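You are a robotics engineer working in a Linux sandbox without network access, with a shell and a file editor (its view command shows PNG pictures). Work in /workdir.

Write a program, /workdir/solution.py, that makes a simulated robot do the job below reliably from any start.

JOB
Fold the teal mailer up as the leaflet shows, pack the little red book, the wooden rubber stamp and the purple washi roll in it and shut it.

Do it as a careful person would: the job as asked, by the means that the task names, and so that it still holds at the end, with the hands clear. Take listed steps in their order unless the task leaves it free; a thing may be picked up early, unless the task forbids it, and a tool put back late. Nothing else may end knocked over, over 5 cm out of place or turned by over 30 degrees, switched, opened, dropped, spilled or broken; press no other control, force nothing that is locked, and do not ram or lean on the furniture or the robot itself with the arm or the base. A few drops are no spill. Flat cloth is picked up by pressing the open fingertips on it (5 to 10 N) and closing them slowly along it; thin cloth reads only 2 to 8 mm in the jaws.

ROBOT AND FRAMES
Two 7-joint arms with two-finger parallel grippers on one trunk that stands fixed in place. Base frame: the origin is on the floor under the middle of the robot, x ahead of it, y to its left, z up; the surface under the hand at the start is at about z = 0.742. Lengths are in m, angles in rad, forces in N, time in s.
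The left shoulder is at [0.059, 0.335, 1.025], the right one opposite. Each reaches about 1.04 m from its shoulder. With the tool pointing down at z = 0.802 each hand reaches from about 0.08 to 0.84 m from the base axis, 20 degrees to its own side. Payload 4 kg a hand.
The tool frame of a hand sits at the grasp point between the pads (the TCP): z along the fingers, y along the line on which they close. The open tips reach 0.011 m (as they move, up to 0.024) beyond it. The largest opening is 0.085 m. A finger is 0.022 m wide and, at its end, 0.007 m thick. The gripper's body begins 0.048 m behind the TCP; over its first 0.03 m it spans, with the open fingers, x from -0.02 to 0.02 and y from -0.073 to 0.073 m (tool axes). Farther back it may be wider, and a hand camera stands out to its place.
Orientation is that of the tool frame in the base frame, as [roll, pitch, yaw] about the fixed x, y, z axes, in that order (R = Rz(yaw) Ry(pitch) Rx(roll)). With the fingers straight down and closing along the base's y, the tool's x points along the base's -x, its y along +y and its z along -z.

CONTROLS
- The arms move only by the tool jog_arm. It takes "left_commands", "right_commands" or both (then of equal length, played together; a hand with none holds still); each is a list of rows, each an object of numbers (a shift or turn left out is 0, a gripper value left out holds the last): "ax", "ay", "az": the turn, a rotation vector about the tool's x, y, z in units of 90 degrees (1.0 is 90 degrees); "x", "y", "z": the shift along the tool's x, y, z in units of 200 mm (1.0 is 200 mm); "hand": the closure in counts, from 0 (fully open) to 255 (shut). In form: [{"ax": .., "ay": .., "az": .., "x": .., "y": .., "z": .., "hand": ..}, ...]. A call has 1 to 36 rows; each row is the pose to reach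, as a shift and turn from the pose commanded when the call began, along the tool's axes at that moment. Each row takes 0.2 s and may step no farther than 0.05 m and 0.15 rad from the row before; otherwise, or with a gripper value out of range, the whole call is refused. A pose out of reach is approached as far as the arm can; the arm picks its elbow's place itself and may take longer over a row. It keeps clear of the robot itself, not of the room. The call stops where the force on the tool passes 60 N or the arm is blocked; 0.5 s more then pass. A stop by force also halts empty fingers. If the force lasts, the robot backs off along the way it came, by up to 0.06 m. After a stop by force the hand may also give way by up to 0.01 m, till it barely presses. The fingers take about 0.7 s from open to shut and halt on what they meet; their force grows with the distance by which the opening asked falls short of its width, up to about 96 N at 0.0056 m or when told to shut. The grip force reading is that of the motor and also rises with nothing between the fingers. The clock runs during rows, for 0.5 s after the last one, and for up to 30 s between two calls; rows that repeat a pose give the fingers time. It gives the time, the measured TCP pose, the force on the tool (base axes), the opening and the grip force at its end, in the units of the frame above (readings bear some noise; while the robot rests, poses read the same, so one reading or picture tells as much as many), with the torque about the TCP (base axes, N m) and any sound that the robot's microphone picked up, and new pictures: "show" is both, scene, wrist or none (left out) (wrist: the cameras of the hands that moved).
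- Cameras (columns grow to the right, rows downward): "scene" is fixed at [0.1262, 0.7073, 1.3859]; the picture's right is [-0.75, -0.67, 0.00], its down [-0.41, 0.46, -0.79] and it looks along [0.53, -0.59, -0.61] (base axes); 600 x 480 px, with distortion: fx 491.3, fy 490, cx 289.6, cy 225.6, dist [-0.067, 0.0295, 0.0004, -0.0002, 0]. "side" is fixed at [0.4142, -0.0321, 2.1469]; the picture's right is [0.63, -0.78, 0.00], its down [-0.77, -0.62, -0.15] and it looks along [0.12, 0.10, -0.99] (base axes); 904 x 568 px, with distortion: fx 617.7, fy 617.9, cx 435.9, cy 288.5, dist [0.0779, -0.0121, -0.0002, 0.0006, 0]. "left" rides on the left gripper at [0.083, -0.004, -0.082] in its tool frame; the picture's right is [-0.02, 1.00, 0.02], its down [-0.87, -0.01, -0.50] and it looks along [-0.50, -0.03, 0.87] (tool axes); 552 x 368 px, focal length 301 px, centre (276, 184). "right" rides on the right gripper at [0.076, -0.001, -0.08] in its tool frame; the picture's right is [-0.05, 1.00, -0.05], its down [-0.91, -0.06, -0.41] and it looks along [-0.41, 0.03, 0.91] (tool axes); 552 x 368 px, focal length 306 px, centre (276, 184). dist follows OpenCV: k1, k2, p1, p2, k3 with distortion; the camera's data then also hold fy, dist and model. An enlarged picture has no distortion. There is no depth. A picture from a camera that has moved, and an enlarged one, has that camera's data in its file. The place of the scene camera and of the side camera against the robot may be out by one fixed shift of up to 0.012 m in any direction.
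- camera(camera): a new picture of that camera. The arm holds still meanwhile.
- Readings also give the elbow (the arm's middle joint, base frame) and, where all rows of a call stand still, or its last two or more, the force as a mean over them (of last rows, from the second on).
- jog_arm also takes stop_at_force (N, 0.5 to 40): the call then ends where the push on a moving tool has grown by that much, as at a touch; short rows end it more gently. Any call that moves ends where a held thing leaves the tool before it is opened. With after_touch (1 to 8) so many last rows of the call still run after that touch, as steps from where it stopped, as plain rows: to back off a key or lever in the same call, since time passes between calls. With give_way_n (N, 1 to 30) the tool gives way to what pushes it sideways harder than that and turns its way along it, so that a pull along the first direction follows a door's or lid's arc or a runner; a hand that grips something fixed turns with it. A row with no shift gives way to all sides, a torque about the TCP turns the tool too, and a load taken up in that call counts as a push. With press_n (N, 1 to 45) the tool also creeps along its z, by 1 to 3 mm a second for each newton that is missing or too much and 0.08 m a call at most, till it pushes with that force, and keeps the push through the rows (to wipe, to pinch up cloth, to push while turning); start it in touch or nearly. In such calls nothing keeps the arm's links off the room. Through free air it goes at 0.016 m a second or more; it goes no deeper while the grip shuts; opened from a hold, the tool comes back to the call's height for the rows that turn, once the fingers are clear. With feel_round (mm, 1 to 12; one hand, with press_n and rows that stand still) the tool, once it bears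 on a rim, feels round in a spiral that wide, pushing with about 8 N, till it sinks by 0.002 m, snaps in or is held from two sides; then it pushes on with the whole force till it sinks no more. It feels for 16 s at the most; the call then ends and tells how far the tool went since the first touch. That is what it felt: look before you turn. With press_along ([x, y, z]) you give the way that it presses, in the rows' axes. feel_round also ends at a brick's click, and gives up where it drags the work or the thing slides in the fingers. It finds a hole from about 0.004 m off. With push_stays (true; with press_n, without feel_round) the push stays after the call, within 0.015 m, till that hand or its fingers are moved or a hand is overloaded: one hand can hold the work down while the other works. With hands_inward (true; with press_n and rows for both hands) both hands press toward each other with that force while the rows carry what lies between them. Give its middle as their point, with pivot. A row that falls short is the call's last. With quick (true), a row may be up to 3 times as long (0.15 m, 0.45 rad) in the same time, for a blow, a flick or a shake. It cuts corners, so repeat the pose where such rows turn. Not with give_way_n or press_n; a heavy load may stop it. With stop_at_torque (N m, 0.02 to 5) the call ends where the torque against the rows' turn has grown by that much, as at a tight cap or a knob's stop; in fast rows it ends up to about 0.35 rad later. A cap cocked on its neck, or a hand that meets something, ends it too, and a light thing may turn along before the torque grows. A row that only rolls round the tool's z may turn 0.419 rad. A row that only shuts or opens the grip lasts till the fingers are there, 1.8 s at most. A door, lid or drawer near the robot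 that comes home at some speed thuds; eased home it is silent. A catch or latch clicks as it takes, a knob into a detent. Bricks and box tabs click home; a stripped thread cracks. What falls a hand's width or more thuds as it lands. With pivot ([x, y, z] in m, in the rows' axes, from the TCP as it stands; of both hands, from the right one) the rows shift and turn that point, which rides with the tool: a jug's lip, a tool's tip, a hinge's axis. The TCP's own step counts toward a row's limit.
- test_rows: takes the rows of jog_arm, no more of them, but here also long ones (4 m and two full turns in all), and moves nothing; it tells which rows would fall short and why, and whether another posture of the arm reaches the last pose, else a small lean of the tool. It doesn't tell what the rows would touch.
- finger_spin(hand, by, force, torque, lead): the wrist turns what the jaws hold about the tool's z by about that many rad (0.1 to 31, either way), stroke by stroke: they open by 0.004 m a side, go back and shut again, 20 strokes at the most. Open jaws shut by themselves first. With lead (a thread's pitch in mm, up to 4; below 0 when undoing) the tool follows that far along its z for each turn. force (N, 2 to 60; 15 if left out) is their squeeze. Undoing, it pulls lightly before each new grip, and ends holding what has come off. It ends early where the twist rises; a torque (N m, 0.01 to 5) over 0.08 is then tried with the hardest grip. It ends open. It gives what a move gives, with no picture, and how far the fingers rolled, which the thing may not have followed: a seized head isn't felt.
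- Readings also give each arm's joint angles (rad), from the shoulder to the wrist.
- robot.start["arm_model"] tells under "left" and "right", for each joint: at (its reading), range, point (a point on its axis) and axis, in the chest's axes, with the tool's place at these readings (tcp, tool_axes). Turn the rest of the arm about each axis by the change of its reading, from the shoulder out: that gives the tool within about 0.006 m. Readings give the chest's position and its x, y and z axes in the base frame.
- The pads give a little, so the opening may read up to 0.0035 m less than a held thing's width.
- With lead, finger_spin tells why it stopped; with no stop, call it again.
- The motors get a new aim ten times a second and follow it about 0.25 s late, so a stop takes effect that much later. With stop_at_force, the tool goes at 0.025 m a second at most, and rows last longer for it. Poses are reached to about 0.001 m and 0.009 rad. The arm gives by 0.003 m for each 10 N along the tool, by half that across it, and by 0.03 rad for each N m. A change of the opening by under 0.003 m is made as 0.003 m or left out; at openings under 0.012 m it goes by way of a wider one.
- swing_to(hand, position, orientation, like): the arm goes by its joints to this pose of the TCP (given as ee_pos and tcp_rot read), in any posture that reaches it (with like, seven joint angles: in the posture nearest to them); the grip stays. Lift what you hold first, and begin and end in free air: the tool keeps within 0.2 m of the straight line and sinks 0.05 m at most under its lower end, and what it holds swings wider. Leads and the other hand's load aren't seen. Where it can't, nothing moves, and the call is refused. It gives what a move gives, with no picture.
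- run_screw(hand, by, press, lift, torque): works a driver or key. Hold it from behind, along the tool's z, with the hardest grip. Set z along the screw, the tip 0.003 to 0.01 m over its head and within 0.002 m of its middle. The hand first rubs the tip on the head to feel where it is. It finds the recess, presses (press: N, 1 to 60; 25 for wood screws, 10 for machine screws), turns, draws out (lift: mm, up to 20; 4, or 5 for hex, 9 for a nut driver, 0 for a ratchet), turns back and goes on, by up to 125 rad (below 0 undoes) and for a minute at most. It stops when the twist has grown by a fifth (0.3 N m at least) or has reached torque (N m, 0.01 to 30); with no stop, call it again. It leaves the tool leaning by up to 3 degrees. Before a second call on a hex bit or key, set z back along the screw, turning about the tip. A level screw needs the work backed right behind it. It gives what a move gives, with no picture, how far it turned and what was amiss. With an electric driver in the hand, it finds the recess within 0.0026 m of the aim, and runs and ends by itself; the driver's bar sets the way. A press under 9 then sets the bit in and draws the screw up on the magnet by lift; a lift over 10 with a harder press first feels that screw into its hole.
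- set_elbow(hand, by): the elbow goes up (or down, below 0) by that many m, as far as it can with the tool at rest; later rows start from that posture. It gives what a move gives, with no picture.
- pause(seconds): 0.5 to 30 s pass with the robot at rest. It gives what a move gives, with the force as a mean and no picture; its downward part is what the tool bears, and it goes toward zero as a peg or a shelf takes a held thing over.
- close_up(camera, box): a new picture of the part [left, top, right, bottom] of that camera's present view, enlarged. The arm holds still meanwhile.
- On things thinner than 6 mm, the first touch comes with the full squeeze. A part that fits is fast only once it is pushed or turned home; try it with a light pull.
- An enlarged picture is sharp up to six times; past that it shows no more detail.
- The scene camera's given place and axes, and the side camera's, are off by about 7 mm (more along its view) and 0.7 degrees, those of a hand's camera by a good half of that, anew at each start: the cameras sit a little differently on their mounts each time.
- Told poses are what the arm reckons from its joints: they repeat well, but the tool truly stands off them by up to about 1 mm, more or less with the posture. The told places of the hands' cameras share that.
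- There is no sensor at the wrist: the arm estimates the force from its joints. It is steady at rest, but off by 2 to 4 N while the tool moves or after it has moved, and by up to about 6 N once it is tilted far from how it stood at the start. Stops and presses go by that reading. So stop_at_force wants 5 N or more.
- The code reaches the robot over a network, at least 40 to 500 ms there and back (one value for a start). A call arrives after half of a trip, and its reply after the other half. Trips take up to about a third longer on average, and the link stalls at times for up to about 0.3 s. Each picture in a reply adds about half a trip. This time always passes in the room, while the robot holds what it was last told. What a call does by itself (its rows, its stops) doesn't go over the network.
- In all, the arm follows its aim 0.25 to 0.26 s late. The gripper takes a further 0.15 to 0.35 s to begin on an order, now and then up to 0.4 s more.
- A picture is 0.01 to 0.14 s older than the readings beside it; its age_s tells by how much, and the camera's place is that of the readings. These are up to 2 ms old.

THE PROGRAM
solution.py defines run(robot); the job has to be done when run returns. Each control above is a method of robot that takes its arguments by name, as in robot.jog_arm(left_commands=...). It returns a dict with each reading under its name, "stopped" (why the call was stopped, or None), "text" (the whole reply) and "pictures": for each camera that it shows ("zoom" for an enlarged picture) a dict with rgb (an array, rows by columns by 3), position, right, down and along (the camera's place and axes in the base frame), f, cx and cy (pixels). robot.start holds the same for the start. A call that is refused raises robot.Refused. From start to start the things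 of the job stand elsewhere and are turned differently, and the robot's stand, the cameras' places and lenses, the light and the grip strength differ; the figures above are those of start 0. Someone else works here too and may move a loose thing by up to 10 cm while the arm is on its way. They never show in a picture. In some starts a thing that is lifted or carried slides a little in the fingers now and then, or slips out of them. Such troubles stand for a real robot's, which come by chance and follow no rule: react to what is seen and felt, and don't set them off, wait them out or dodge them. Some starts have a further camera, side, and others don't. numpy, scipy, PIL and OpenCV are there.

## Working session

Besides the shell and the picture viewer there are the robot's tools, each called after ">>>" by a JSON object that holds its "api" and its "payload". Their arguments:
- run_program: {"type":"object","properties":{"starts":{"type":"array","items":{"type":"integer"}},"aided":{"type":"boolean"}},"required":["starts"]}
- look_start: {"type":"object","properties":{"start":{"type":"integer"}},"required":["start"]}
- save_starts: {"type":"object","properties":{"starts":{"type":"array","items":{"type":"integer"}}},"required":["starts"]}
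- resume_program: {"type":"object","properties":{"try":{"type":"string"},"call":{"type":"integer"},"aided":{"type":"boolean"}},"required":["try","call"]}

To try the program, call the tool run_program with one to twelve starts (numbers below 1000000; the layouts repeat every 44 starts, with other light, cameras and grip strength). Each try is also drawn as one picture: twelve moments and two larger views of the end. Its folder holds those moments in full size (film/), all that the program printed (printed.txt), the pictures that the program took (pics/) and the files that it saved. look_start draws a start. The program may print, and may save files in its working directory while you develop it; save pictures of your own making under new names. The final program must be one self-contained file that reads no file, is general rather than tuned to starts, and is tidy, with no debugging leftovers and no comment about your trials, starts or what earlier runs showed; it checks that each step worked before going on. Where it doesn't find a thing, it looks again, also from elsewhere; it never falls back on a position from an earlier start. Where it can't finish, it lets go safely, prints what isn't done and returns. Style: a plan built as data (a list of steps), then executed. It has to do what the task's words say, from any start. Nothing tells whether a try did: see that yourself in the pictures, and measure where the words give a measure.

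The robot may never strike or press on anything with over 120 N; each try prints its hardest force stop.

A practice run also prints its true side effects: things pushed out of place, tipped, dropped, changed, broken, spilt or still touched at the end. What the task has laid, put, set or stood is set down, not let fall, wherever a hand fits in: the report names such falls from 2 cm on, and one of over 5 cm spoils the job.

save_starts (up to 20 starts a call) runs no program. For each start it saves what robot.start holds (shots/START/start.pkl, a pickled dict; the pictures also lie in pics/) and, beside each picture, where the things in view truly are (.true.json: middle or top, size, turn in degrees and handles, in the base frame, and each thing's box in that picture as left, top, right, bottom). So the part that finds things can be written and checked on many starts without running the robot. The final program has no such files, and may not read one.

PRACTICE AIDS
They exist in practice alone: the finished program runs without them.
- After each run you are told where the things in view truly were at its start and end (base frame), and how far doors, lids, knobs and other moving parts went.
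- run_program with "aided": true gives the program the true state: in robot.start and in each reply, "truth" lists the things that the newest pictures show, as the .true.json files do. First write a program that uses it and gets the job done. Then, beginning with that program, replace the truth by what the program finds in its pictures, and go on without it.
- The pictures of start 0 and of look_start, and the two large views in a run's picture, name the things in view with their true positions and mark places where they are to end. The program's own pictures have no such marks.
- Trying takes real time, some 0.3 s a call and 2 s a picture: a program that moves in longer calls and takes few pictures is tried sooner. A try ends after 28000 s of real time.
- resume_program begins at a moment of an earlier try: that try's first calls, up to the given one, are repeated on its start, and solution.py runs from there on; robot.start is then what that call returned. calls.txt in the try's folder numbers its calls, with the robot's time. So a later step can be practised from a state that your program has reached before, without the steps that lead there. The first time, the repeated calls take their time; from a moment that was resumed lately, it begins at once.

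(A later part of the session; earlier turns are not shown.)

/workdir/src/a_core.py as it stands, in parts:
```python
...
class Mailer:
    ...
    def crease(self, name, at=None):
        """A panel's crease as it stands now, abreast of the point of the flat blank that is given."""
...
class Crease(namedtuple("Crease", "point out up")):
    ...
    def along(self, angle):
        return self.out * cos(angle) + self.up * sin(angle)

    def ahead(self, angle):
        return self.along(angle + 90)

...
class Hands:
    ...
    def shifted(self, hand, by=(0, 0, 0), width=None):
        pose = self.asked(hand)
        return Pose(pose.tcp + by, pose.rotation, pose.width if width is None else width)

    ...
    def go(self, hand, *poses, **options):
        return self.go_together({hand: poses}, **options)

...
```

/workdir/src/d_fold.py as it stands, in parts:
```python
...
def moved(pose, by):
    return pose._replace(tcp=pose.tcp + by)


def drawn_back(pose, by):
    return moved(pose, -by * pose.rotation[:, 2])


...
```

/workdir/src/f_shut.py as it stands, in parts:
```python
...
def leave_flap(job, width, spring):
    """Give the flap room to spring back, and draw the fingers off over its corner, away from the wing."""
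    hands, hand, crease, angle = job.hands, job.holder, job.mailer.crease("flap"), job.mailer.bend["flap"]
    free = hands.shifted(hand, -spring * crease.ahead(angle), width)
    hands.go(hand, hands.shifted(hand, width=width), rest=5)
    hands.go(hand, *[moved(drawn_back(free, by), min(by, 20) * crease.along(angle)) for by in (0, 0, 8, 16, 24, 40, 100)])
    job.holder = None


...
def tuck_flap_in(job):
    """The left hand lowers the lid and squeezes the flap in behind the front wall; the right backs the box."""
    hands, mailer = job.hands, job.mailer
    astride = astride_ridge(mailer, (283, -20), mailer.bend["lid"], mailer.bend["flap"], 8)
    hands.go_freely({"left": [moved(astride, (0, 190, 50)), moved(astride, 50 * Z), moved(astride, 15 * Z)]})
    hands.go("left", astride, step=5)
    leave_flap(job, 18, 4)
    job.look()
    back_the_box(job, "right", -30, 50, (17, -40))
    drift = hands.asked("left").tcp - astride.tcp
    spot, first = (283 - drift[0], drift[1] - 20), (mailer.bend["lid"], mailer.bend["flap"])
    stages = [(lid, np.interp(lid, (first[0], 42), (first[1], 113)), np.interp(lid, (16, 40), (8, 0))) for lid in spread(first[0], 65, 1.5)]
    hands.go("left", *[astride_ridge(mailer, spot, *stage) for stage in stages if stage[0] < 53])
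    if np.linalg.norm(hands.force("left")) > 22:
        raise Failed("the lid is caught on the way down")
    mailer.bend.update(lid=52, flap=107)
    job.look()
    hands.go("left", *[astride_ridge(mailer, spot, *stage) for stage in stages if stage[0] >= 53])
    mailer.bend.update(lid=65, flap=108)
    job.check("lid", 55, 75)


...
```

```bash
cd /workdir && python3 - <<'E'
import sys; sys.path.insert(0,'dev'); from ed import *
sub('src/f_shut.py','''    free = hands.shifted(hand, -spring * crease.ahead(angle), width)
    hands.go(hand, hands.shifted(hand, width=width), rest=5)
    hands.go(hand, *[moved(drawn_back(free, by), min(by, 20) * crease.along(angle)) for by in (0, 0, 8, 16, 24, 40, 100)])
''','''    free = hands.shifted(hand, -spring * crease.ahead(angle), width + 2 * spring)
    hands.go(hand, *[hands.shifted(hand, width=width)] * 6, free, rest=4)
    hands.go(hand, *[moved(drawn_back(free, by), min(by, 20) * crease.along(angle)) for by in (8, 16, 24, 40, 100)])
''','leave_flap(job, 18, 4)','leave_flap(job, 10, 4)')
E
SIDE=1 dev/b2;  OMP_NUM_THREADS=1 python3 dev/dry.py 470 240 20 29 29 2>&1 | cut -c1-200 | head -4
```

```text
29 tuck the flap in
  t=564.9 l n= 3 HANDS (29, 'pad-1/pad-1') flap:0(pad-1@2)
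  t=568.0 r n=11 HANDS (29, 'pad-1/pad-1') flap:2(pad-1@0)
  t=575.7 r n= 3 back:0(pad-1@2) lid:3(inner1@2)
```

>>> {"api": "run_program", "payload": {"starts": [2,12,8,11,13,14,15,16], "aided": true}}

```text
start 2: the program ran to its end; ended at 774 s after 386 calls; force stops 0; side effects: none; picture: runs/036_start2/film.png
truly, at the start (base frame, m): teal mailer middle [0.419, 0.356, 0.742], turned -47.0 degrees; little red book middle [0.657, -0.078, 0.754], turned -87.0 degrees; teal mailer inside top [0.422, 0.359, 0.744], turned -47.0 degrees; wooden rubber stamp middle [0.58, -0.057, 0.755], turned -4.0 degrees; purple washi roll middle [0.468, -0.072, 0.755], turned 87.0 degrees; order board middle [0.568, -0.068, 0.747], turned -87.0 degrees; folded red t-shirt middle [0.663, -0.259, 0.77]; folded red t-shirt middle [0.668, -0.252, 0.75]; teal mailer back wall middle [0.489, 0.422, 0.742], turned to -0.0 degrees (shut 90.0, open 0.0); teal mailer lid middle [0.558, 0.485, 0.742], turned to -0.0 degrees (shut 90.0, open 0.0); teal mailer left back ear middle [0.405, 0.509, 0.742], turned to 0.0 degrees (shut 90.0, open 0.0); teal mailer left lid wing middle [0.48, 0.569, 0.742], turned to 0.0 degrees (shut 90.0, open 0.0); teal mailer left outer wall middle [0.327, 0.455, 0.742], turned to -0.0 degrees (shut 90.0, open 0.0); teal mailer right back ear middle [0.571, 0.331, 0.742], turned to 0.0 degrees (shut 90.0, open 0.0); teal mailer right lid wing middle [0.636, 0.401, 0.742], turned to 0.0 degrees (shut 90.0, open 0.0); teal mailer tuck flap middle [0.624, 0.547, 0.742], turned to -0.0 degrees (shut 90.0, open 0.0)
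truly, at the end (base frame, m): teal mailer middle [0.503, 0.229, 0.742], turned -90.0 degrees; little red book middle [0.508, 0.271, 0.751], turned 180.0 degrees; wooden rubber stamp middle [0.48, 0.201, 0.752], turned 90.0 degrees; purple washi roll middle [0.529, 0.198, 0.752], turned 117.0 degrees; teal mailer left wall top middle [0.504, 0.324, 0.815], turned to 88.9 degrees (shut 90.0, open 0.0); teal mailer right wall top middle [0.502, 0.134, 0.815], turned to 87.4 degrees (shut 90.0, open 0.0); teal mailer left lid wing middle [0.505, 0.313, 0.786], turned to 95.4 degrees (shut 90.0, open 0.0); teal mailer lid middle [0.503, 0.229, 0.813], turned to 91.5 degrees (shut 90.0, open 0.0); teal mailer left front ear middle [0.471, 0.324, 0.778], turned to 89.5 degrees (shut 90.0, open 0.0); teal mailer right back ear middle [0.534, 0.134, 0.777], turned to 89.5 degrees (shut 90.0, open 0.0); teal mailer left inner wall middle [0.504, 0.32, 0.779], turned to 90.5 degrees (shut 90.0, open 0.0); teal mailer left outer wall middle [0.504, 0.328, 0.779], turned to 89.6 degrees (shut 90.0, open 0.0); teal mailer right outer wall middle [0.502, 0.13, 0.779], turned to 89.6 degrees (shut 90.0, open 0.0); teal mailer left back ear middle [0.536, 0.324, 0.777], turned to 89.5 degrees (shut 90.0, open 0.0); teal mailer right lid wing middle [0.504, 0.144, 0.786], turned to 93.7 degrees (shut 90.0, open 0.0); order board middle [0.568, -0.068, 0.747], turned -87.0 degrees
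truly, parts that move: teal mailer back wall turns from 90 (shut) to 0 (open) degrees: -0 at the start, -0 to 163.2 on the way, 90.8 at the end; teal mailer lid turns from 90 (shut) to 0 (open) degrees: -0 at the start, -26.5 to 91.5 on the way, 91.5 at the end; teal mailer left back ear turns from 90 (shut) to 0 (open) degrees: 0 at the start, -78.8 to 165.1 on the way, 89.5 at the end; teal mailer left lid wing turns from 90 (shut) to 0 (open) degrees: 0 at the start, 0 to 162.7 on the way, 95.4 at the end; teal mailer left outer wall turns from 90 (shut) to 0 (open) degrees: -0 at the start, -0 to 90.4 on the way, 89.6 at the end; teal mailer right back ear turns from 90 (shut) to 0 (open) degrees: 0 at the start, -78.8 to 163.8 on the way, 89.5 at the end; teal mailer right lid wing turns from 90 (shut) to 0 (open) degrees: 0 at the start, 0 to 159.8 on the way, 93.7 at the end; teal mailer tuck flap turns from 90 (shut) to 0 (open) degrees: -0 at the start, -0.4 to 111.2 on the way, 88.1 at the end

start 12: the program ran to its end; ended at 652 s after 385 calls; force stops 0; side effects: none; picture: runs/036_start12/film.png
truly, at the start (base frame, m): teal mailer middle [0.499, 0.275, 0.742], turned -54.0 degrees; little red book middle [0.536, -0.2, 0.754], turned -96.0 degrees; teal mailer inside top [0.502, 0.277, 0.743], turned -54.0 degrees; wooden rubber stamp middle [0.47, -0.193, 0.755], turned 90.0 degrees; purple washi roll middle [0.409, -0.179, 0.754], turned -54.0 degrees; teal mailer front wall middle [0.422, 0.219, 0.742], turned to 0.0 degrees (shut 90.0, open 0.0); teal mailer right outer wall middle [0.579, 0.166, 0.742], turned to -0.0 degrees (shut 90.0, open 0.0); teal mailer right front ear middle [0.495, 0.121, 0.742], turned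 to -0.0 degrees (shut 90.0, open 0.0); teal mailer back wall middle [0.576, 0.331, 0.742], turned to -0.0 degrees (shut 90.0, open 0.0); teal mailer right wall top middle [0.602, 0.134, 0.742], turned to 0.0 degrees (shut 90.0, open 0.0); teal mailer right back ear middle [0.647, 0.233, 0.742], turned to 0.0 degrees (shut 90.0, open 0.0); teal mailer left front ear middle [0.351, 0.317, 0.742], turned to -0.0 degrees (shut 90.0, open 0.0); teal mailer left outer wall middle [0.419, 0.384, 0.742], turned to -0.0 degrees (shut 90.0, open 0.0); teal mailer right inner wall middle [0.625, 0.102, 0.742], turned to 0.0 degrees (shut 90.0, open 0.0); teal mailer left back ear middle [0.503, 0.428, 0.742], turned to 0.0 degrees (shut 90.0, open 0.0); order board middle [0.48, -0.196, 0.747], turned -97.0 degrees
truly, at the end (base frame, m): teal mailer middle [0.495, 0.2, 0.742], turned -90.0 degrees; little red book middle [0.497, 0.248, 0.751], turned 178.0 degrees; teal mailer inside top [0.499, 0.2, 0.743], turned -90.0 degrees; wooden rubber stamp middle [0.471, 0.174, 0.752], turned 90.0 degrees; purple washi roll middle [0.523, 0.17, 0.751], turned -24.0 degrees; teal mailer left wall top middle [0.495, 0.296, 0.815], turned to 89.5 degrees (shut 90.0, open 0.0); teal mailer right wall top middle [0.495, 0.105, 0.815], turned to 87.2 degrees (shut 90.0, open 0.0); teal mailer left lid wing middle [0.497, 0.285, 0.786], turned to 94.5 degrees (shut 90.0, open 0.0); teal mailer lid middle [0.495, 0.2, 0.813], turned to 91.5 degrees (shut 90.0, open 0.0); teal mailer left front ear middle [0.462, 0.296, 0.777], turned to 89.5 degrees (shut 90.0, open 0.0); teal mailer right back ear middle [0.527, 0.105, 0.777], turned to 89.5 degrees (shut 90.0, open 0.0); teal mailer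 left inner wall middle [0.495, 0.292, 0.779], turned to 89.9 degrees (shut 90.0, open 0.0); teal mailer left outer wall middle [0.495, 0.299, 0.779], turned to 89.6 degrees (shut 90.0, open 0.0); teal mailer right outer wall middle [0.495, 0.102, 0.779], turned to 89.6 degrees (shut 90.0, open 0.0); teal mailer right lid wing middle [0.496, 0.113, 0.785], turned to 89.2 degrees (shut 90.0, open 0.0); teal mailer left back ear middle [0.527, 0.296, 0.777], turned to 89.5 degrees (shut 90.0, open 0.0)
truly, parts that move: teal mailer front wall turns from 90 (shut) to 0 (open) degrees: 0 at the start, 0 to 161.6 on the way, 89.4 at the end; teal mailer right outer wall turns from 90 (shut) to 0 (open) degrees: -0 at the start, -0 to 90.4 on the way, 89.6 at the end; teal mailer right front ear turns from 90 (shut) to 0 (open) degrees: -0 at the start, -78.9 to 171.6 on the way, 89.5 at the end; teal mailer back wall turns from 90 (shut) to 0 (open) degrees: -0 at the start, -0 to 163 on the way, 90.8 at the end; teal mailer right wall top turns from 90 (shut) to 0 (open) degrees: 0 at the start, -0.4 to 99.2 on the way, 87.2 at the end; teal mailer right back ear turns from 90 (shut) to 0 (open) degrees: 0 at the start, -78.8 to 162.3 on the way, 89.5 at the end; teal mailer left front ear turns from 90 (shut) to 0 (open) degrees: -0 at the start, -78.9 to 171.9 on the way, 89.5 at the end; teal mailer left outer wall turns from 90 (shut) to 0 (open) degrees: -0 at the start, -0 to 90.4 on the way, 89.6 at the end

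start 8: the program ran to its end; ended at 689 s after 379 calls; force stops 0; side effects: none; picture: runs/036_start8/film.png
truly, at the start (base frame, m): teal mailer middle [0.394, 0.217, 0.737], turned -81.0 degrees; little red book middle [0.635, -0.159, 0.749], turned -172.0 degrees; teal mailer inside top [0.398, 0.217, 0.739], turned -81.0 degrees; wooden rubber stamp middle [0.552, -0.196, 0.75], turned -78.0 degrees; purple washi roll middle [0.479, -0.192, 0.749], turned -158.0 degrees; order board middle [0.563, -0.173, 0.743], turned -87.0 degrees; teal mailer back wall middle [0.488, 0.232, 0.737], turned to -0.0 degrees (shut 90.0, open 0.0); teal mailer right inner wall middle [0.428, 0.005, 0.737], turned to 0.0 degrees (shut 90.0, open 0.0); folded red t-shirt middle [0.685, -0.362, 0.766]; teal mailer left back ear middle [0.468, 0.352, 0.737], turned to 0.0 degrees (shut 90.0, open 0.0); teal mailer lid middle [0.581, 0.247, 0.737], turned to -0.0 degrees (shut 90.0, open 0.0); folded red t-shirt middle [0.689, -0.355, 0.746]; teal mailer left lid wing middle [0.563, 0.36, 0.737], turned to 0.0 degrees (shut 90.0, open 0.0); teal mailer left outer wall middle [0.373, 0.35, 0.737], turned to -0.0 degrees (shut 90.0, open 0.0); teal mailer right wall top middle [0.422, 0.044, 0.737], turned to 0.0 degrees (shut 90.0, open 0.0); teal mailer right back ear middle [0.506, 0.112, 0.737], turned to 0.0 degrees (shut 90.0, open 0.0)
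truly, at the end (base frame, m): teal mailer middle [0.499, 0.204, 0.737], turned -90.0 degrees; little red book middle [0.5, 0.249, 0.747], turned -1.0 degrees; teal mailer inside top [0.503, 0.203, 0.739], turned -90.0 degrees; wooden rubber stamp middle [0.474, 0.175, 0.747], turned -90.0 degrees; purple washi roll middle [0.524, 0.173, 0.747], turned -129.0 degrees; teal mailer left wall top middle [0.499, 0.299, 0.811], turned to 88.5 degrees (shut 90.0, open 0.0); teal mailer right wall top middle [0.498, 0.108, 0.811], turned to 86.3 degrees (shut 90.0, open 0.0); teal mailer left lid wing middle [0.501, 0.289, 0.781], turned to 93.8 degrees (shut 90.0, open 0.0); teal mailer lid middle [0.499, 0.204, 0.808], turned to 91.5 degrees (shut 90.0, open 0.0); teal mailer left front ear middle [0.466, 0.299, 0.773], turned to 89.5 degrees (shut 90.0, open 0.0); teal mailer right back ear middle [0.53, 0.108, 0.772], turned to 89.5 degrees (shut 90.0, open 0.0); teal mailer left inner wall middle [0.499, 0.295, 0.775], turned to 91.0 degrees (shut 90.0, open 0.0); teal mailer left outer wall middle [0.499, 0.302, 0.774], turned to 89.6 degrees (shut 90.0, open 0.0); teal mailer right outer wall middle [0.498, 0.105, 0.774], turned to 89.6 degrees (shut 90.0, open 0.0); teal mailer right lid wing middle [0.5, 0.118, 0.781], turned to 94.1 degrees (shut 90.0, open 0.0); teal mailer left back ear middle [0.531, 0.298, 0.772], turned to 89.5 degrees (shut 90.0, open 0.0)
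truly, parts that move: teal mailer back wall turns from 90 (shut) to 0 (open) degrees: -0 at the start, -0 to 163.2 on the way, 90.8 at the end; teal mailer right inner wall turns from 90 (shut) to 0 (open) degrees: 0 at the start, 0 to 108.2 on the way, 93.1 at the end; teal mailer left back ear turns from 90 (shut) to 0 (open) degrees: 0 at the start, -78.8 to 167.6 on the way, 89.5 at the end; teal mailer lid turns from 90 (shut) to 0 (open) degrees: -0 at the start, -26.6 to 91.5 on the way, 91.5 at the end; teal mailer left lid wing turns from 90 (shut) to 0 (open) degrees: 0 at the start, 0 to 160.3 on the way, 93.8 at the end; teal mailer left outer wall turns from 90 (shut) to 0 (open) degrees: -0 at the start, -0 to 90.4 on the way, 89.6 at the end; teal mailer right wall top turns from 90 (shut) to 0 (open) degrees: 0 at the start, -0.4 to 99.1 on the way, 86.3 at the end; teal mailer right back ear turns from 90 (shut) to 0 (open) degrees: 0 at the start, -78.8 to 163.3 on the way, 89.5 at the end

start 11: the program ran to its end; ended at 643 s after 390 calls; force stops 0; side effects: none; picture: runs/036_start11/film.png
truly, at the start (base frame, m): teal mailer middle [0.436, 0.256, 0.737], turned -58.0 degrees; little red book middle [0.542, -0.22, 0.749], turned -13.0 degrees; teal mailer inside top [0.44, 0.258, 0.738], turned -58.0 degrees; wooden rubber stamp middle [0.461, -0.191, 0.75], turned -37.0 degrees; purple washi roll middle [0.369, -0.2, 0.749], turned -20.0 degrees; teal mailer right outer wall middle [0.508, 0.141, 0.737], turned to -0.0 degrees (shut 90.0, open 0.0); teal mailer right back ear middle [0.58, 0.202, 0.737], turned to 0.0 degrees (shut 90.0, open 0.0); teal mailer right wall top middle [0.529, 0.107, 0.737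], turned to 0.0 degrees (shut 90.0, open 0.0); teal mailer back wall middle [0.517, 0.306, 0.737], turned to -0.0 degrees (shut 90.0, open 0.0); teal mailer right front ear middle [0.421, 0.103, 0.737], turned to -0.0 degrees (shut 90.0, open 0.0); teal mailer right inner wall middle [0.549, 0.074, 0.737], turned to 0.0 degrees (shut 90.0, open 0.0); teal mailer front wall middle [0.355, 0.205, 0.737], turned to 0.0 degrees (shut 90.0, open 0.0); teal mailer right lid wing middle [0.657, 0.259, 0.737], turned to 0.0 degrees (shut 90.0, open 0.0); order board middle [0.452, -0.217, 0.742], turned -88.0 degrees; teal mailer lid middle [0.597, 0.356, 0.737], turned to -0.0 degrees (shut 90.0, open 0.0); teal mailer left back ear middle [0.452, 0.408, 0.737], turned to 0.0 degrees (shut 90.0, open 0.0)
truly, at the end (base frame, m): teal mailer middle [0.503, 0.2, 0.737], turned -91.0 degrees; little red book middle [0.507, 0.249, 0.746], turned 176.0 degrees; teal mailer inside top [0.507, 0.2, 0.738], turned -91.0 degrees; wooden rubber stamp middle [0.479, 0.173, 0.747], turned 89.0 degrees; purple washi roll middle [0.528, 0.168, 0.746], turned 10.0 degrees; teal mailer left wall top middle [0.505, 0.295, 0.81], turned to 87.2 degrees (shut 90.0, open 0.0); teal mailer right wall top middle [0.501, 0.105, 0.81], turned to 87.5 degrees (shut 90.0, open 0.0); teal mailer left lid wing middle [0.506, 0.286, 0.78], turned to 92.7 degrees (shut 90.0, open 0.0); teal mailer lid middle [0.503, 0.2, 0.807], turned to 91.5 degrees (shut 90.0, open 0.0); teal mailer right back ear middle [0.533, 0.104, 0.771], turned to 89.5 degrees (shut 90.0, open 0.0); teal mailer left front ear middle [0.472, 0.296, 0.772], turned to 89.5 degrees (shut 90.0, open 0.0); teal mailer left inner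 wall middle [0.505, 0.291, 0.774], turned to 92.2 degrees (shut 90.0, open 0.0); teal mailer left outer wall middle [0.505, 0.298, 0.773], turned to 89.6 degrees (shut 90.0, open 0.0); teal mailer right outer wall middle [0.5, 0.101, 0.773], turned to 89.6 degrees (shut 90.0, open 0.0); teal mailer right lid wing middle [0.503, 0.115, 0.78], turned to 94.1 degrees (shut 90.0, open 0.0); teal mailer right inner wall middle [0.501, 0.109, 0.774], turned to 91.9 degrees (shut 90.0, open 0.0)
truly, parts that move: teal mailer right outer wall turns from 90 (shut) to 0 (open) degrees: -0 at the start, -0 to 90.4 on the way, 89.6 at the end; teal mailer right back ear turns from 90 (shut) to 0 (open) degrees: 0 at the start, -78.8 to 164.6 on the way, 89.5 at the end; teal mailer right wall top turns from 90 (shut) to 0 (open) degrees: 0 at the start, -0.2 to 99.2 on the way, 87.5 at the end; teal mailer back wall turns from 90 (shut) to 0 (open) degrees: -0 at the start, -0 to 163.2 on the way, 90.8 at the end; teal mailer right front ear turns from 90 (shut) to 0 (open) degrees: -0 at the start, -78.9 to 171.5 on the way, 89.5 at the end; teal mailer right inner wall turns from 90 (shut) to 0 (open) degrees: 0 at the start, 0 to 106.6 on the way, 91.9 at the end; teal mailer front wall turns from 90 (shut) to 0 (open) degrees: 0 at the start, 0 to 161.6 on the way, 89.4 at the end; teal mailer right lid wing turns from 90 (shut) to 0 (open) degrees: 0 at the start, 0 to 160.8 on the way, 94.1 at the end

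start 13: the program ran to its end; ended at 651 s after 384 calls; force stops 0; side effects: none; picture: runs/036_start13/film.png
truly, at the start (base frame, m): teal mailer middle [0.49, 0.216, 0.737], turned -94.0 degrees; little red book middle [0.613, -0.203, 0.75], turned 12.0 degrees; teal mailer inside top [0.494, 0.216, 0.739], turned -94.0 degrees; wooden rubber stamp middle [0.537, -0.206, 0.75], turned 94.0 degrees; purple washi roll middle [0.471, -0.174, 0.75], turned 130.0 degrees; order board middle [0.546, -0.199, 0.743], turned -91.0 degrees; teal mailer back wall middle [0.585, 0.21, 0.737], turned to -0.0 degrees (shut 90.0, open 0.0); teal mailer front wall middle [0.395, 0.223, 0.737], turned to 0.0 degrees (shut 90.0, open 0.0); teal mailer left outer wall middle [0.499, 0.351, 0.737], turned to -0.0 degrees (shut 90.0, open 0.0); teal mailer left back ear middle [0.592, 0.331, 0.737], turned to 0.0 degrees (shut 90.0, open 0.0); teal mailer left front ear middle [0.404, 0.344, 0.737], turned to -0.0 degrees (shut 90.0, open 0.0); teal mailer right outer wall middle [0.481, 0.082, 0.737], turned to -0.0 degrees (shut 90.0, open 0.0); teal mailer left wall top middle [0.502, 0.391, 0.737], turned to 0.0 degrees (shut 90.0, open 0.0); teal mailer right back ear middle [0.576, 0.089, 0.737], turned to 0.0 degrees (shut 90.0, open 0.0); teal mailer right front ear middle [0.388, 0.102, 0.737], turned to -0.0 degrees (shut 90.0, open 0.0); teal mailer right inner wall middle [0.475, 0.003, 0.737], turned to 0.0 degrees (shut 90.0, open 0.0)
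truly, at the end (base frame, m): teal mailer middle [0.499, 0.203, 0.737], turned -91.0 degrees; little red book middle [0.503, 0.253, 0.747], turned 177.0 degrees; teal mailer inside top [0.503, 0.203, 0.739], turned -91.0 degrees; wooden rubber stamp middle [0.477, 0.177, 0.747], turned 89.0 degrees; purple washi roll middle [0.526, 0.173, 0.747], turned 159.0 degrees; teal mailer left wall top middle [0.5, 0.298, 0.811], turned to 87.0 degrees (shut 90.0, open 0.0); teal mailer right wall top middle [0.498, 0.108, 0.811], turned to 86.5 degrees (shut 90.0, open 0.0); teal mailer left lid wing middle [0.502, 0.288, 0.781], turned to 93.2 degrees (shut 90.0, open 0.0); teal mailer right back ear middle [0.53, 0.107, 0.772], turned to 89.5 degrees (shut 90.0, open 0.0); teal mailer lid middle [0.5, 0.203, 0.808], turned to 91.5 degrees (shut 90.0, open 0.0); teal mailer left front ear middle [0.468, 0.299, 0.773], turned to 89.5 degrees (shut 90.0, open 0.0); teal mailer left inner wall middle [0.5, 0.294, 0.775], turned to 92.4 degrees (shut 90.0, open 0.0); teal mailer left outer wall middle [0.501, 0.301, 0.774], turned to 89.6 degrees (shut 90.0, open 0.0); teal mailer right outer wall middle [0.498, 0.104, 0.774], turned to 89.6 degrees (shut 90.0, open 0.0); teal mailer right lid wing middle [0.5, 0.118, 0.781], turned to 93.4 degrees (shut 90.0, open 0.0); teal mailer right inner wall middle [0.498, 0.112, 0.775], turned to 92.9 degrees (shut 90.0, open 0.0)
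truly, parts that move: teal mailer back wall turns from 90 (shut) to 0 (open) degrees: -0 at the start, -0 to 163 on the way, 90.8 at the end; teal mailer front wall turns from 90 (shut) to 0 (open) degrees: 0 at the start, 0 to 161.5 on the way, 89.4 at the end; teal mailer left outer wall turns from 90 (shut) to 0 (open) degrees: -0 at the start, -0 to 90.4 on the way, 89.6 at the end; teal mailer left back ear turns from 90 (shut) to 0 (open) degrees: 0 at the start, -78.8 to 165.6 on the way, 89.5 at the end; teal mailer left front ear turns from 90 (shut) to 0 (open) degrees: -0 at the start, -78.9 to 172 on the way, 89.5 at the end; teal mailer right outer wall turns from 90 (shut) to 0 (open) degrees: -0 at the start, -0 to 90.3 on the way, 89.6 at the end; teal mailer left wall top turns from 90 (shut) to 0 (open) degrees: 0 at the start, 0 to 99.1 on the way, 87 at the end; teal mailer right back ear turns from 90 (shut) to 0 (open) degrees: 0 at the start, -78.8 to 162.9 on the way, 89.5 at the end

start 14: the program ran to its end; ended at 43 s after 26 calls; force stops 0; side effects: none; picture: runs/036_start14/film.png
truly, at the start (base frame, m): teal mailer middle [0.502, 0.198, 0.75], turned -75.0 degrees; little red book middle [0.587, -0.233, 0.763], turned -137.0 degrees; teal mailer inside top [0.506, 0.199, 0.751], turned -75.0 degrees; wooden rubber stamp middle [0.43, -0.217, 0.763], turned -148.0 degrees; purple washi roll middle [0.5, -0.249, 0.763], turned -170.0 degrees; order board middle [0.504, -0.238, 0.756], turned -87.0 degrees; teal mailer front wall middle [0.41, 0.173, 0.75], turned to 0.0 degrees (shut 90.0, open 0.0); teal mailer right front ear middle [0.443, 0.056, 0.75], turned to -0.0 degrees (shut 90.0, open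 0.0); teal mailer right outer wall middle [0.537, 0.067, 0.75], turned to -0.0 degrees (shut 90.0, open 0.0); teal mailer right wall top middle [0.548, 0.029, 0.75], turned to 0.0 degrees (shut 90.0, open 0.0); teal mailer right inner wall middle [0.558, -0.009, 0.75], turned to 0.0 degrees (shut 90.0, open 0.0); teal mailer left front ear middle [0.379, 0.29, 0.75], turned to -0.0 degrees (shut 90.0, open 0.0); teal mailer back wall middle [0.594, 0.223, 0.75], turned to -0.0 degrees (shut 90.0, open 0.0); teal mailer right back ear middle [0.625, 0.105, 0.75], turned to 0.0 degrees (shut 90.0, open 0.0); teal mailer left outer wall middle [0.466, 0.328, 0.75], turned to -0.0 degrees (shut 90.0, open 0.0); teal mailer left wall top middle [0.456, 0.366, 0.75], turned to 0.0 degrees (shut 90.0, open 0.0)
truly, at the end (base frame, m): teal mailer middle [0.442, 0.206, 0.75], turned -70.0 degrees; little red book middle [0.587, -0.233, 0.763], turned -137.0 degrees; teal mailer inside top [0.446, 0.207, 0.751], turned -70.0 degrees; wooden rubber stamp middle [0.43, -0.217, 0.763], turned -148.0 degrees; purple washi roll middle [0.5, -0.249, 0.763], turned -170.0 degrees; teal mailer right back ear middle [0.572, 0.124, 0.75], turned to -0.0 degrees (shut 90.0, open 0.0); teal mailer right outer wall middle [0.489, 0.079, 0.75], turned to -0.0 degrees (shut 90.0, open 0.0); teal mailer left wall top middle [0.381, 0.37, 0.75], turned to -0.0 degrees (shut 90.0, open 0.0); teal mailer left inner wall middle [0.368, 0.406, 0.75], turned to 0.0 degrees (shut 90.0, open 0.0); teal mailer left back ear middle [0.488, 0.352, 0.75], turned to 0.0 degrees (shut 90.0, open 0.0); teal mailer right wall top middle [0.503, 0.042, 0.75], turned to 0.1 degrees (shut 90.0, open 0.0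); teal mailer left outer wall middle [0.395, 0.332, 0.75], turned to 0.0 degrees (shut 90.0, open 0.0); teal mailer right inner wall middle [0.516, 0.005, 0.75], turned to 0.0 degrees (shut 90.0, open 0.0); teal mailer right lid wing middle [0.659, 0.164, 0.75], turned to 0.0 degrees (shut 90.0, open 0.0); teal mailer back wall middle [0.532, 0.239, 0.75], turned to 0.0 degrees (shut 90.0, open 0.0); teal mailer left lid wing middle [0.58, 0.378, 0.75], turned to 0.0 degrees (shut 90.0, open 0.0)
truly, parts that move: teal mailer front wall turns from 90 (shut) to 0 (open) degrees: 0 at the start, 0 to 0 on the way, 0 at the end; teal mailer right front ear turns from 90 (shut) to 0 (open) degrees: -0 at the start, -0 to -0 on the way, -0 at the end; teal mailer right outer wall turns from 90 (shut) to 0 (open) degrees: -0 at the start, -0 to -0 on the way, -0 at the end; teal mailer right wall top turns from 90 (shut) to 0 (open) degrees: 0 at the start, 0 to 0.1 on the way, 0.1 at the end; teal mailer right inner wall turns from 90 (shut) to 0 (open) degrees: 0 at the start, 0 to 0 on the way, 0 at the end; teal mailer left front ear turns from 90 (shut) to 0 (open) degrees: -0 at the start, -0 to -0 on the way, 0 at the end; teal mailer back wall turns from 90 (shut) to 0 (open) degrees: -0 at the start, -0 to -0 on the way, 0 at the end; teal mailer right back ear turns from 90 (shut) to 0 (open) degrees: 0 at the start, 0 to 0 on the way, -0 at the end
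EXC 4 the blank would not turn

start 15: the program ran to its end; ended at 436 s after 233 calls; force stops 0; side effects: mailer front is still touched; picture: runs/036_start15/film.png
truly, at the start (base frame, m): teal mailer middle [0.433, 0.219, 0.745], turned -113.0 degrees; little red book middle [0.491, -0.195, 0.757], turned -137.0 degrees; teal mailer inside top [0.436, 0.217, 0.746], turned -113.0 degrees; wooden rubber stamp middle [0.404, -0.219, 0.758], turned 100.0 degrees; purple washi roll middle [0.323, -0.184, 0.757], turned -97.0 degrees; order board middle [0.409, -0.196, 0.751], turned -89.0 degrees; folded red t-shirt middle [0.566, -0.391, 0.773]; folded red t-shirt middle [0.571, -0.384, 0.753]; teal mailer back wall middle [0.521, 0.181, 0.745], turned to -0.0 degrees (shut 90.0, open 0.0); teal mailer left outer wall middle [0.486, 0.343, 0.745], turned to -0.0 degrees (shut 90.0, open 0.0); teal mailer left back ear middle [0.567, 0.293, 0.745], turned to 0.0 degrees (shut 90.0, open 0.0); teal mailer left wall top middle [0.502, 0.38, 0.745], turned to 0.0 degrees (shut 90.0, open 0.0); teal mailer front wall middle [0.345, 0.257, 0.745], turned to 0.0 degrees (shut 90.0, open 0.0); teal mailer left front ear middle [0.394, 0.368, 0.745], turned to -0.0 degrees (shut 90.0, open 0.0); teal mailer lid middle [0.607, 0.144, 0.745], turned to -0.0 degrees (shut 90.0, open 0.0); teal mailer left inner wall middle [0.518, 0.416, 0.745], turned to 0.0 degrees (shut 90.0, open 0.0)
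truly, at the end (base frame, m): teal mailer middle [0.503, 0.231, 0.745], turned -80.0 degrees; little red book middle [0.491, -0.195, 0.757], turned -137.0 degrees; teal mailer inside top [0.507, 0.231, 0.747], turned -80.0 degrees; wooden rubber stamp middle [0.404, -0.219, 0.758], turned 100.0 degrees; purple washi roll middle [0.323, -0.184, 0.757], turned -97.0 degrees; teal mailer left outer wall middle [0.486, 0.328, 0.782], turned to 89.6 degrees (shut 90.0, open 0.0); teal mailer left inner wall middle [0.488, 0.321, 0.782], turned to 86.1 degrees (shut 90.0, open 0.0); teal mailer left front ear middle [0.455, 0.319, 0.78], turned to 89.5 degrees (shut 90.0, open 0.0); teal mailer left wall top middle [0.487, 0.324, 0.818], turned to 93.4 degrees (shut 90.0, open 0.0); teal mailer left back ear middle [0.519, 0.33, 0.781], turned to 89.5 degrees (shut 90.0, open 0.0); teal mailer front wall middle [0.445, 0.22, 0.781], turned to 89.5 degrees (shut 90.0, open 0.0); teal mailer right front ear middle [0.487, 0.131, 0.78], turned to 89.5 degrees (shut 90.0, open 0.0); teal mailer right wall top middle [0.52, 0.137, 0.818], turned to 88.2 degrees (shut 90.0, open 0.0); teal mailer right inner wall middle [0.519, 0.141, 0.783], turned to 91.2 degrees (shut 90.0, open 0.0); teal mailer right outer wall middle [0.52, 0.133, 0.782], turned to 89.6 degrees (shut 90.0, open 0.0); teal mailer right back ear middle [0.552, 0.142, 0.781], turned to 89.5 degrees (shut 90.0, open 0.0)
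truly, parts that move: teal mailer back wall turns from 90 (shut) to 0 (open) degrees: -0 at the start, -0 to 163.2 on the way, 88.4 at the end; teal mailer left outer wall turns from 90 (shut) to 0 (open) degrees: -0 at the start, -0 to 90.4 on the way, 89.6 at the end; teal mailer left back ear turns from 90 (shut) to 0 (open) degrees: 0 at the start, -78.8 to 165.2 on the way, 89.5 at the end; teal mailer left wall top turns from 90 (shut) to 0 (open) degrees: 0 at the start, 0 to 99.1 on the way, 93.4 at the end; teal mailer front wall turns from 90 (shut) to 0 (open) degrees: 0 at the start, 0 to 161.6 on the way, 89.5 at the end; teal mailer left front ear turns from 90 (shut) to 0 (open) degrees: -0 at the start, -78.9 to 172 on the way, 89.5 at the end; teal mailer lid turns from 90 (shut) to 0 (open) degrees: -0 at the start, -26.5 to 28.5 on the way, -7.5 at the end; teal mailer left inner wall turns from 90 (shut) to 0 (open) degrees: 0 at the start, 0 to 101 on the way, 86.1 at the end
EXC 18 the tabs of the left wall did not click home

start 16: the program ran to its end; ended at 798 s after 386 calls; force stops 0; side effects: none; picture: runs/036_start16/film.png
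truly, at the start (base frame, m): teal mailer middle [0.496, 0.224, 0.745], turned -95.0 degrees; little red book middle [0.649, -0.167, 0.757], turned -172.0 degrees; teal mailer inside top [0.5, 0.224, 0.746], turned -95.0 degrees; wooden rubber stamp middle [0.567, -0.193, 0.758], turned 50.0 degrees; purple washi roll middle [0.487, -0.179, 0.758], turned -75.0 degrees; order board middle [0.565, -0.174, 0.75], turned -80.0 degrees; teal mailer front wall middle [0.402, 0.233, 0.745], turned to 0.0 degrees (shut 90.0, open 0.0); teal mailer back wall middle [0.592, 0.216, 0.745], turned to -0.0 degrees (shut 90.0, open 0.0); teal mailer left outer wall middle [0.509, 0.359, 0.745], turned to -0.0 degrees (shut 90.0, open 0.0); teal mailer left front ear middle [0.414, 0.354, 0.745], turned to -0.0 degrees (shut 90.0, open 0.0); teal mailer right outer wall middle [0.484, 0.09, 0.745], turned to -0.0 degrees (shut 90.0, open 0.0); teal mailer left back ear middle [0.601, 0.337, 0.745], turned to 0.0 degrees (shut 90.0, open 0.0); teal mailer right front ear middle [0.392, 0.112, 0.745], turned to -0.0 degrees (shut 90.0, open 0.0); teal mailer right back ear middle [0.579, 0.095, 0.745], turned to 0.0 degrees (shut 90.0, open 0.0); teal mailer left wall top middle [0.512, 0.399, 0.745], turned to 0.0 degrees (shut 90.0, open 0.0); folded red t-shirt middle [0.673, -0.367, 0.773]
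truly, at the end (base frame, m): teal mailer middle [0.508, 0.202, 0.745], turned -91.0 degrees; little red book middle [0.514, 0.252, 0.755], turned -3.0 degrees; teal mailer inside top [0.512, 0.202, 0.746], turned -91.0 degrees; wooden rubber stamp middle [0.484, 0.174, 0.755], turned 89.0 degrees; purple washi roll middle [0.535, 0.17, 0.755], turned -46.0 degrees; teal mailer left wall top middle [0.509, 0.297, 0.818], turned to 86.9 degrees (shut 90.0, open 0.0); teal mailer right wall top middle [0.507, 0.107, 0.818], turned to 89.0 degrees (shut 90.0, open 0.0); teal mailer left lid wing middle [0.511, 0.287, 0.789], turned to 94.8 degrees (shut 90.0, open 0.0); teal mailer lid middle [0.508, 0.202, 0.816], turned to 91.5 degrees (shut 90.0, open 0.0); teal mailer left front ear middle [0.476, 0.298, 0.78], turned to 89.5 degrees (shut 90.0, open 0.0); teal mailer right back ear middle [0.539, 0.106, 0.78], turned to 89.5 degrees (shut 90.0, open 0.0); teal mailer left inner wall middle [0.509, 0.293, 0.782], turned to 92.5 degrees (shut 90.0, open 0.0); teal mailer left outer wall middle [0.509, 0.3, 0.782], turned to 89.6 degrees (shut 90.0, open 0.0); teal mailer right outer wall middle [0.507, 0.103, 0.782], turned to 89.6 degrees (shut 90.0, open 0.0); teal mailer right lid wing middle [0.509, 0.117, 0.788], turned to 94.7 degrees (shut 90.0, open 0.0); teal mailer left back ear middle [0.541, 0.297, 0.78], turned to 89.5 degrees (shut 90.0, open 0.0)
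truly, parts that move: teal mailer front wall turns from 90 (shut) to 0 (open) degrees: 0 at the start, 0 to 161.5 on the way, 89.4 at the end; teal mailer back wall turns from 90 (shut) to 0 (open) degrees: -0 at the start, -0 to 162.9 on the way, 90.8 at the end; teal mailer left outer wall turns from 90 (shut) to 0 (open) degrees: -0 at the start, -0 to 90.4 on the way, 89.6 at the end; teal mailer left front ear turns from 90 (shut) to 0 (open) degrees: -0 at the start, -78.7 to 172 on the way, 89.5 at the end; teal mailer right outer wall turns from 90 (shut) to 0 (open) degrees: -0 at the start, -0 to 90.3 on the way, 89.6 at the end; teal mailer left back ear turns from 90 (shut) to 0 (open) degrees: 0 at the start, -78.8 to 166.5 on the way, 89.5 at the end; teal mailer right front ear turns from 90 (shut) to 0 (open) degrees: -0 at the start, -78.7 to 171.9 on the way, 89.5 at the end; teal mailer right back ear turns from 90 (shut) to 0 (open) degrees: 0 at the start, -78.8 to 161.5 on the way, 89.5 at the end
```

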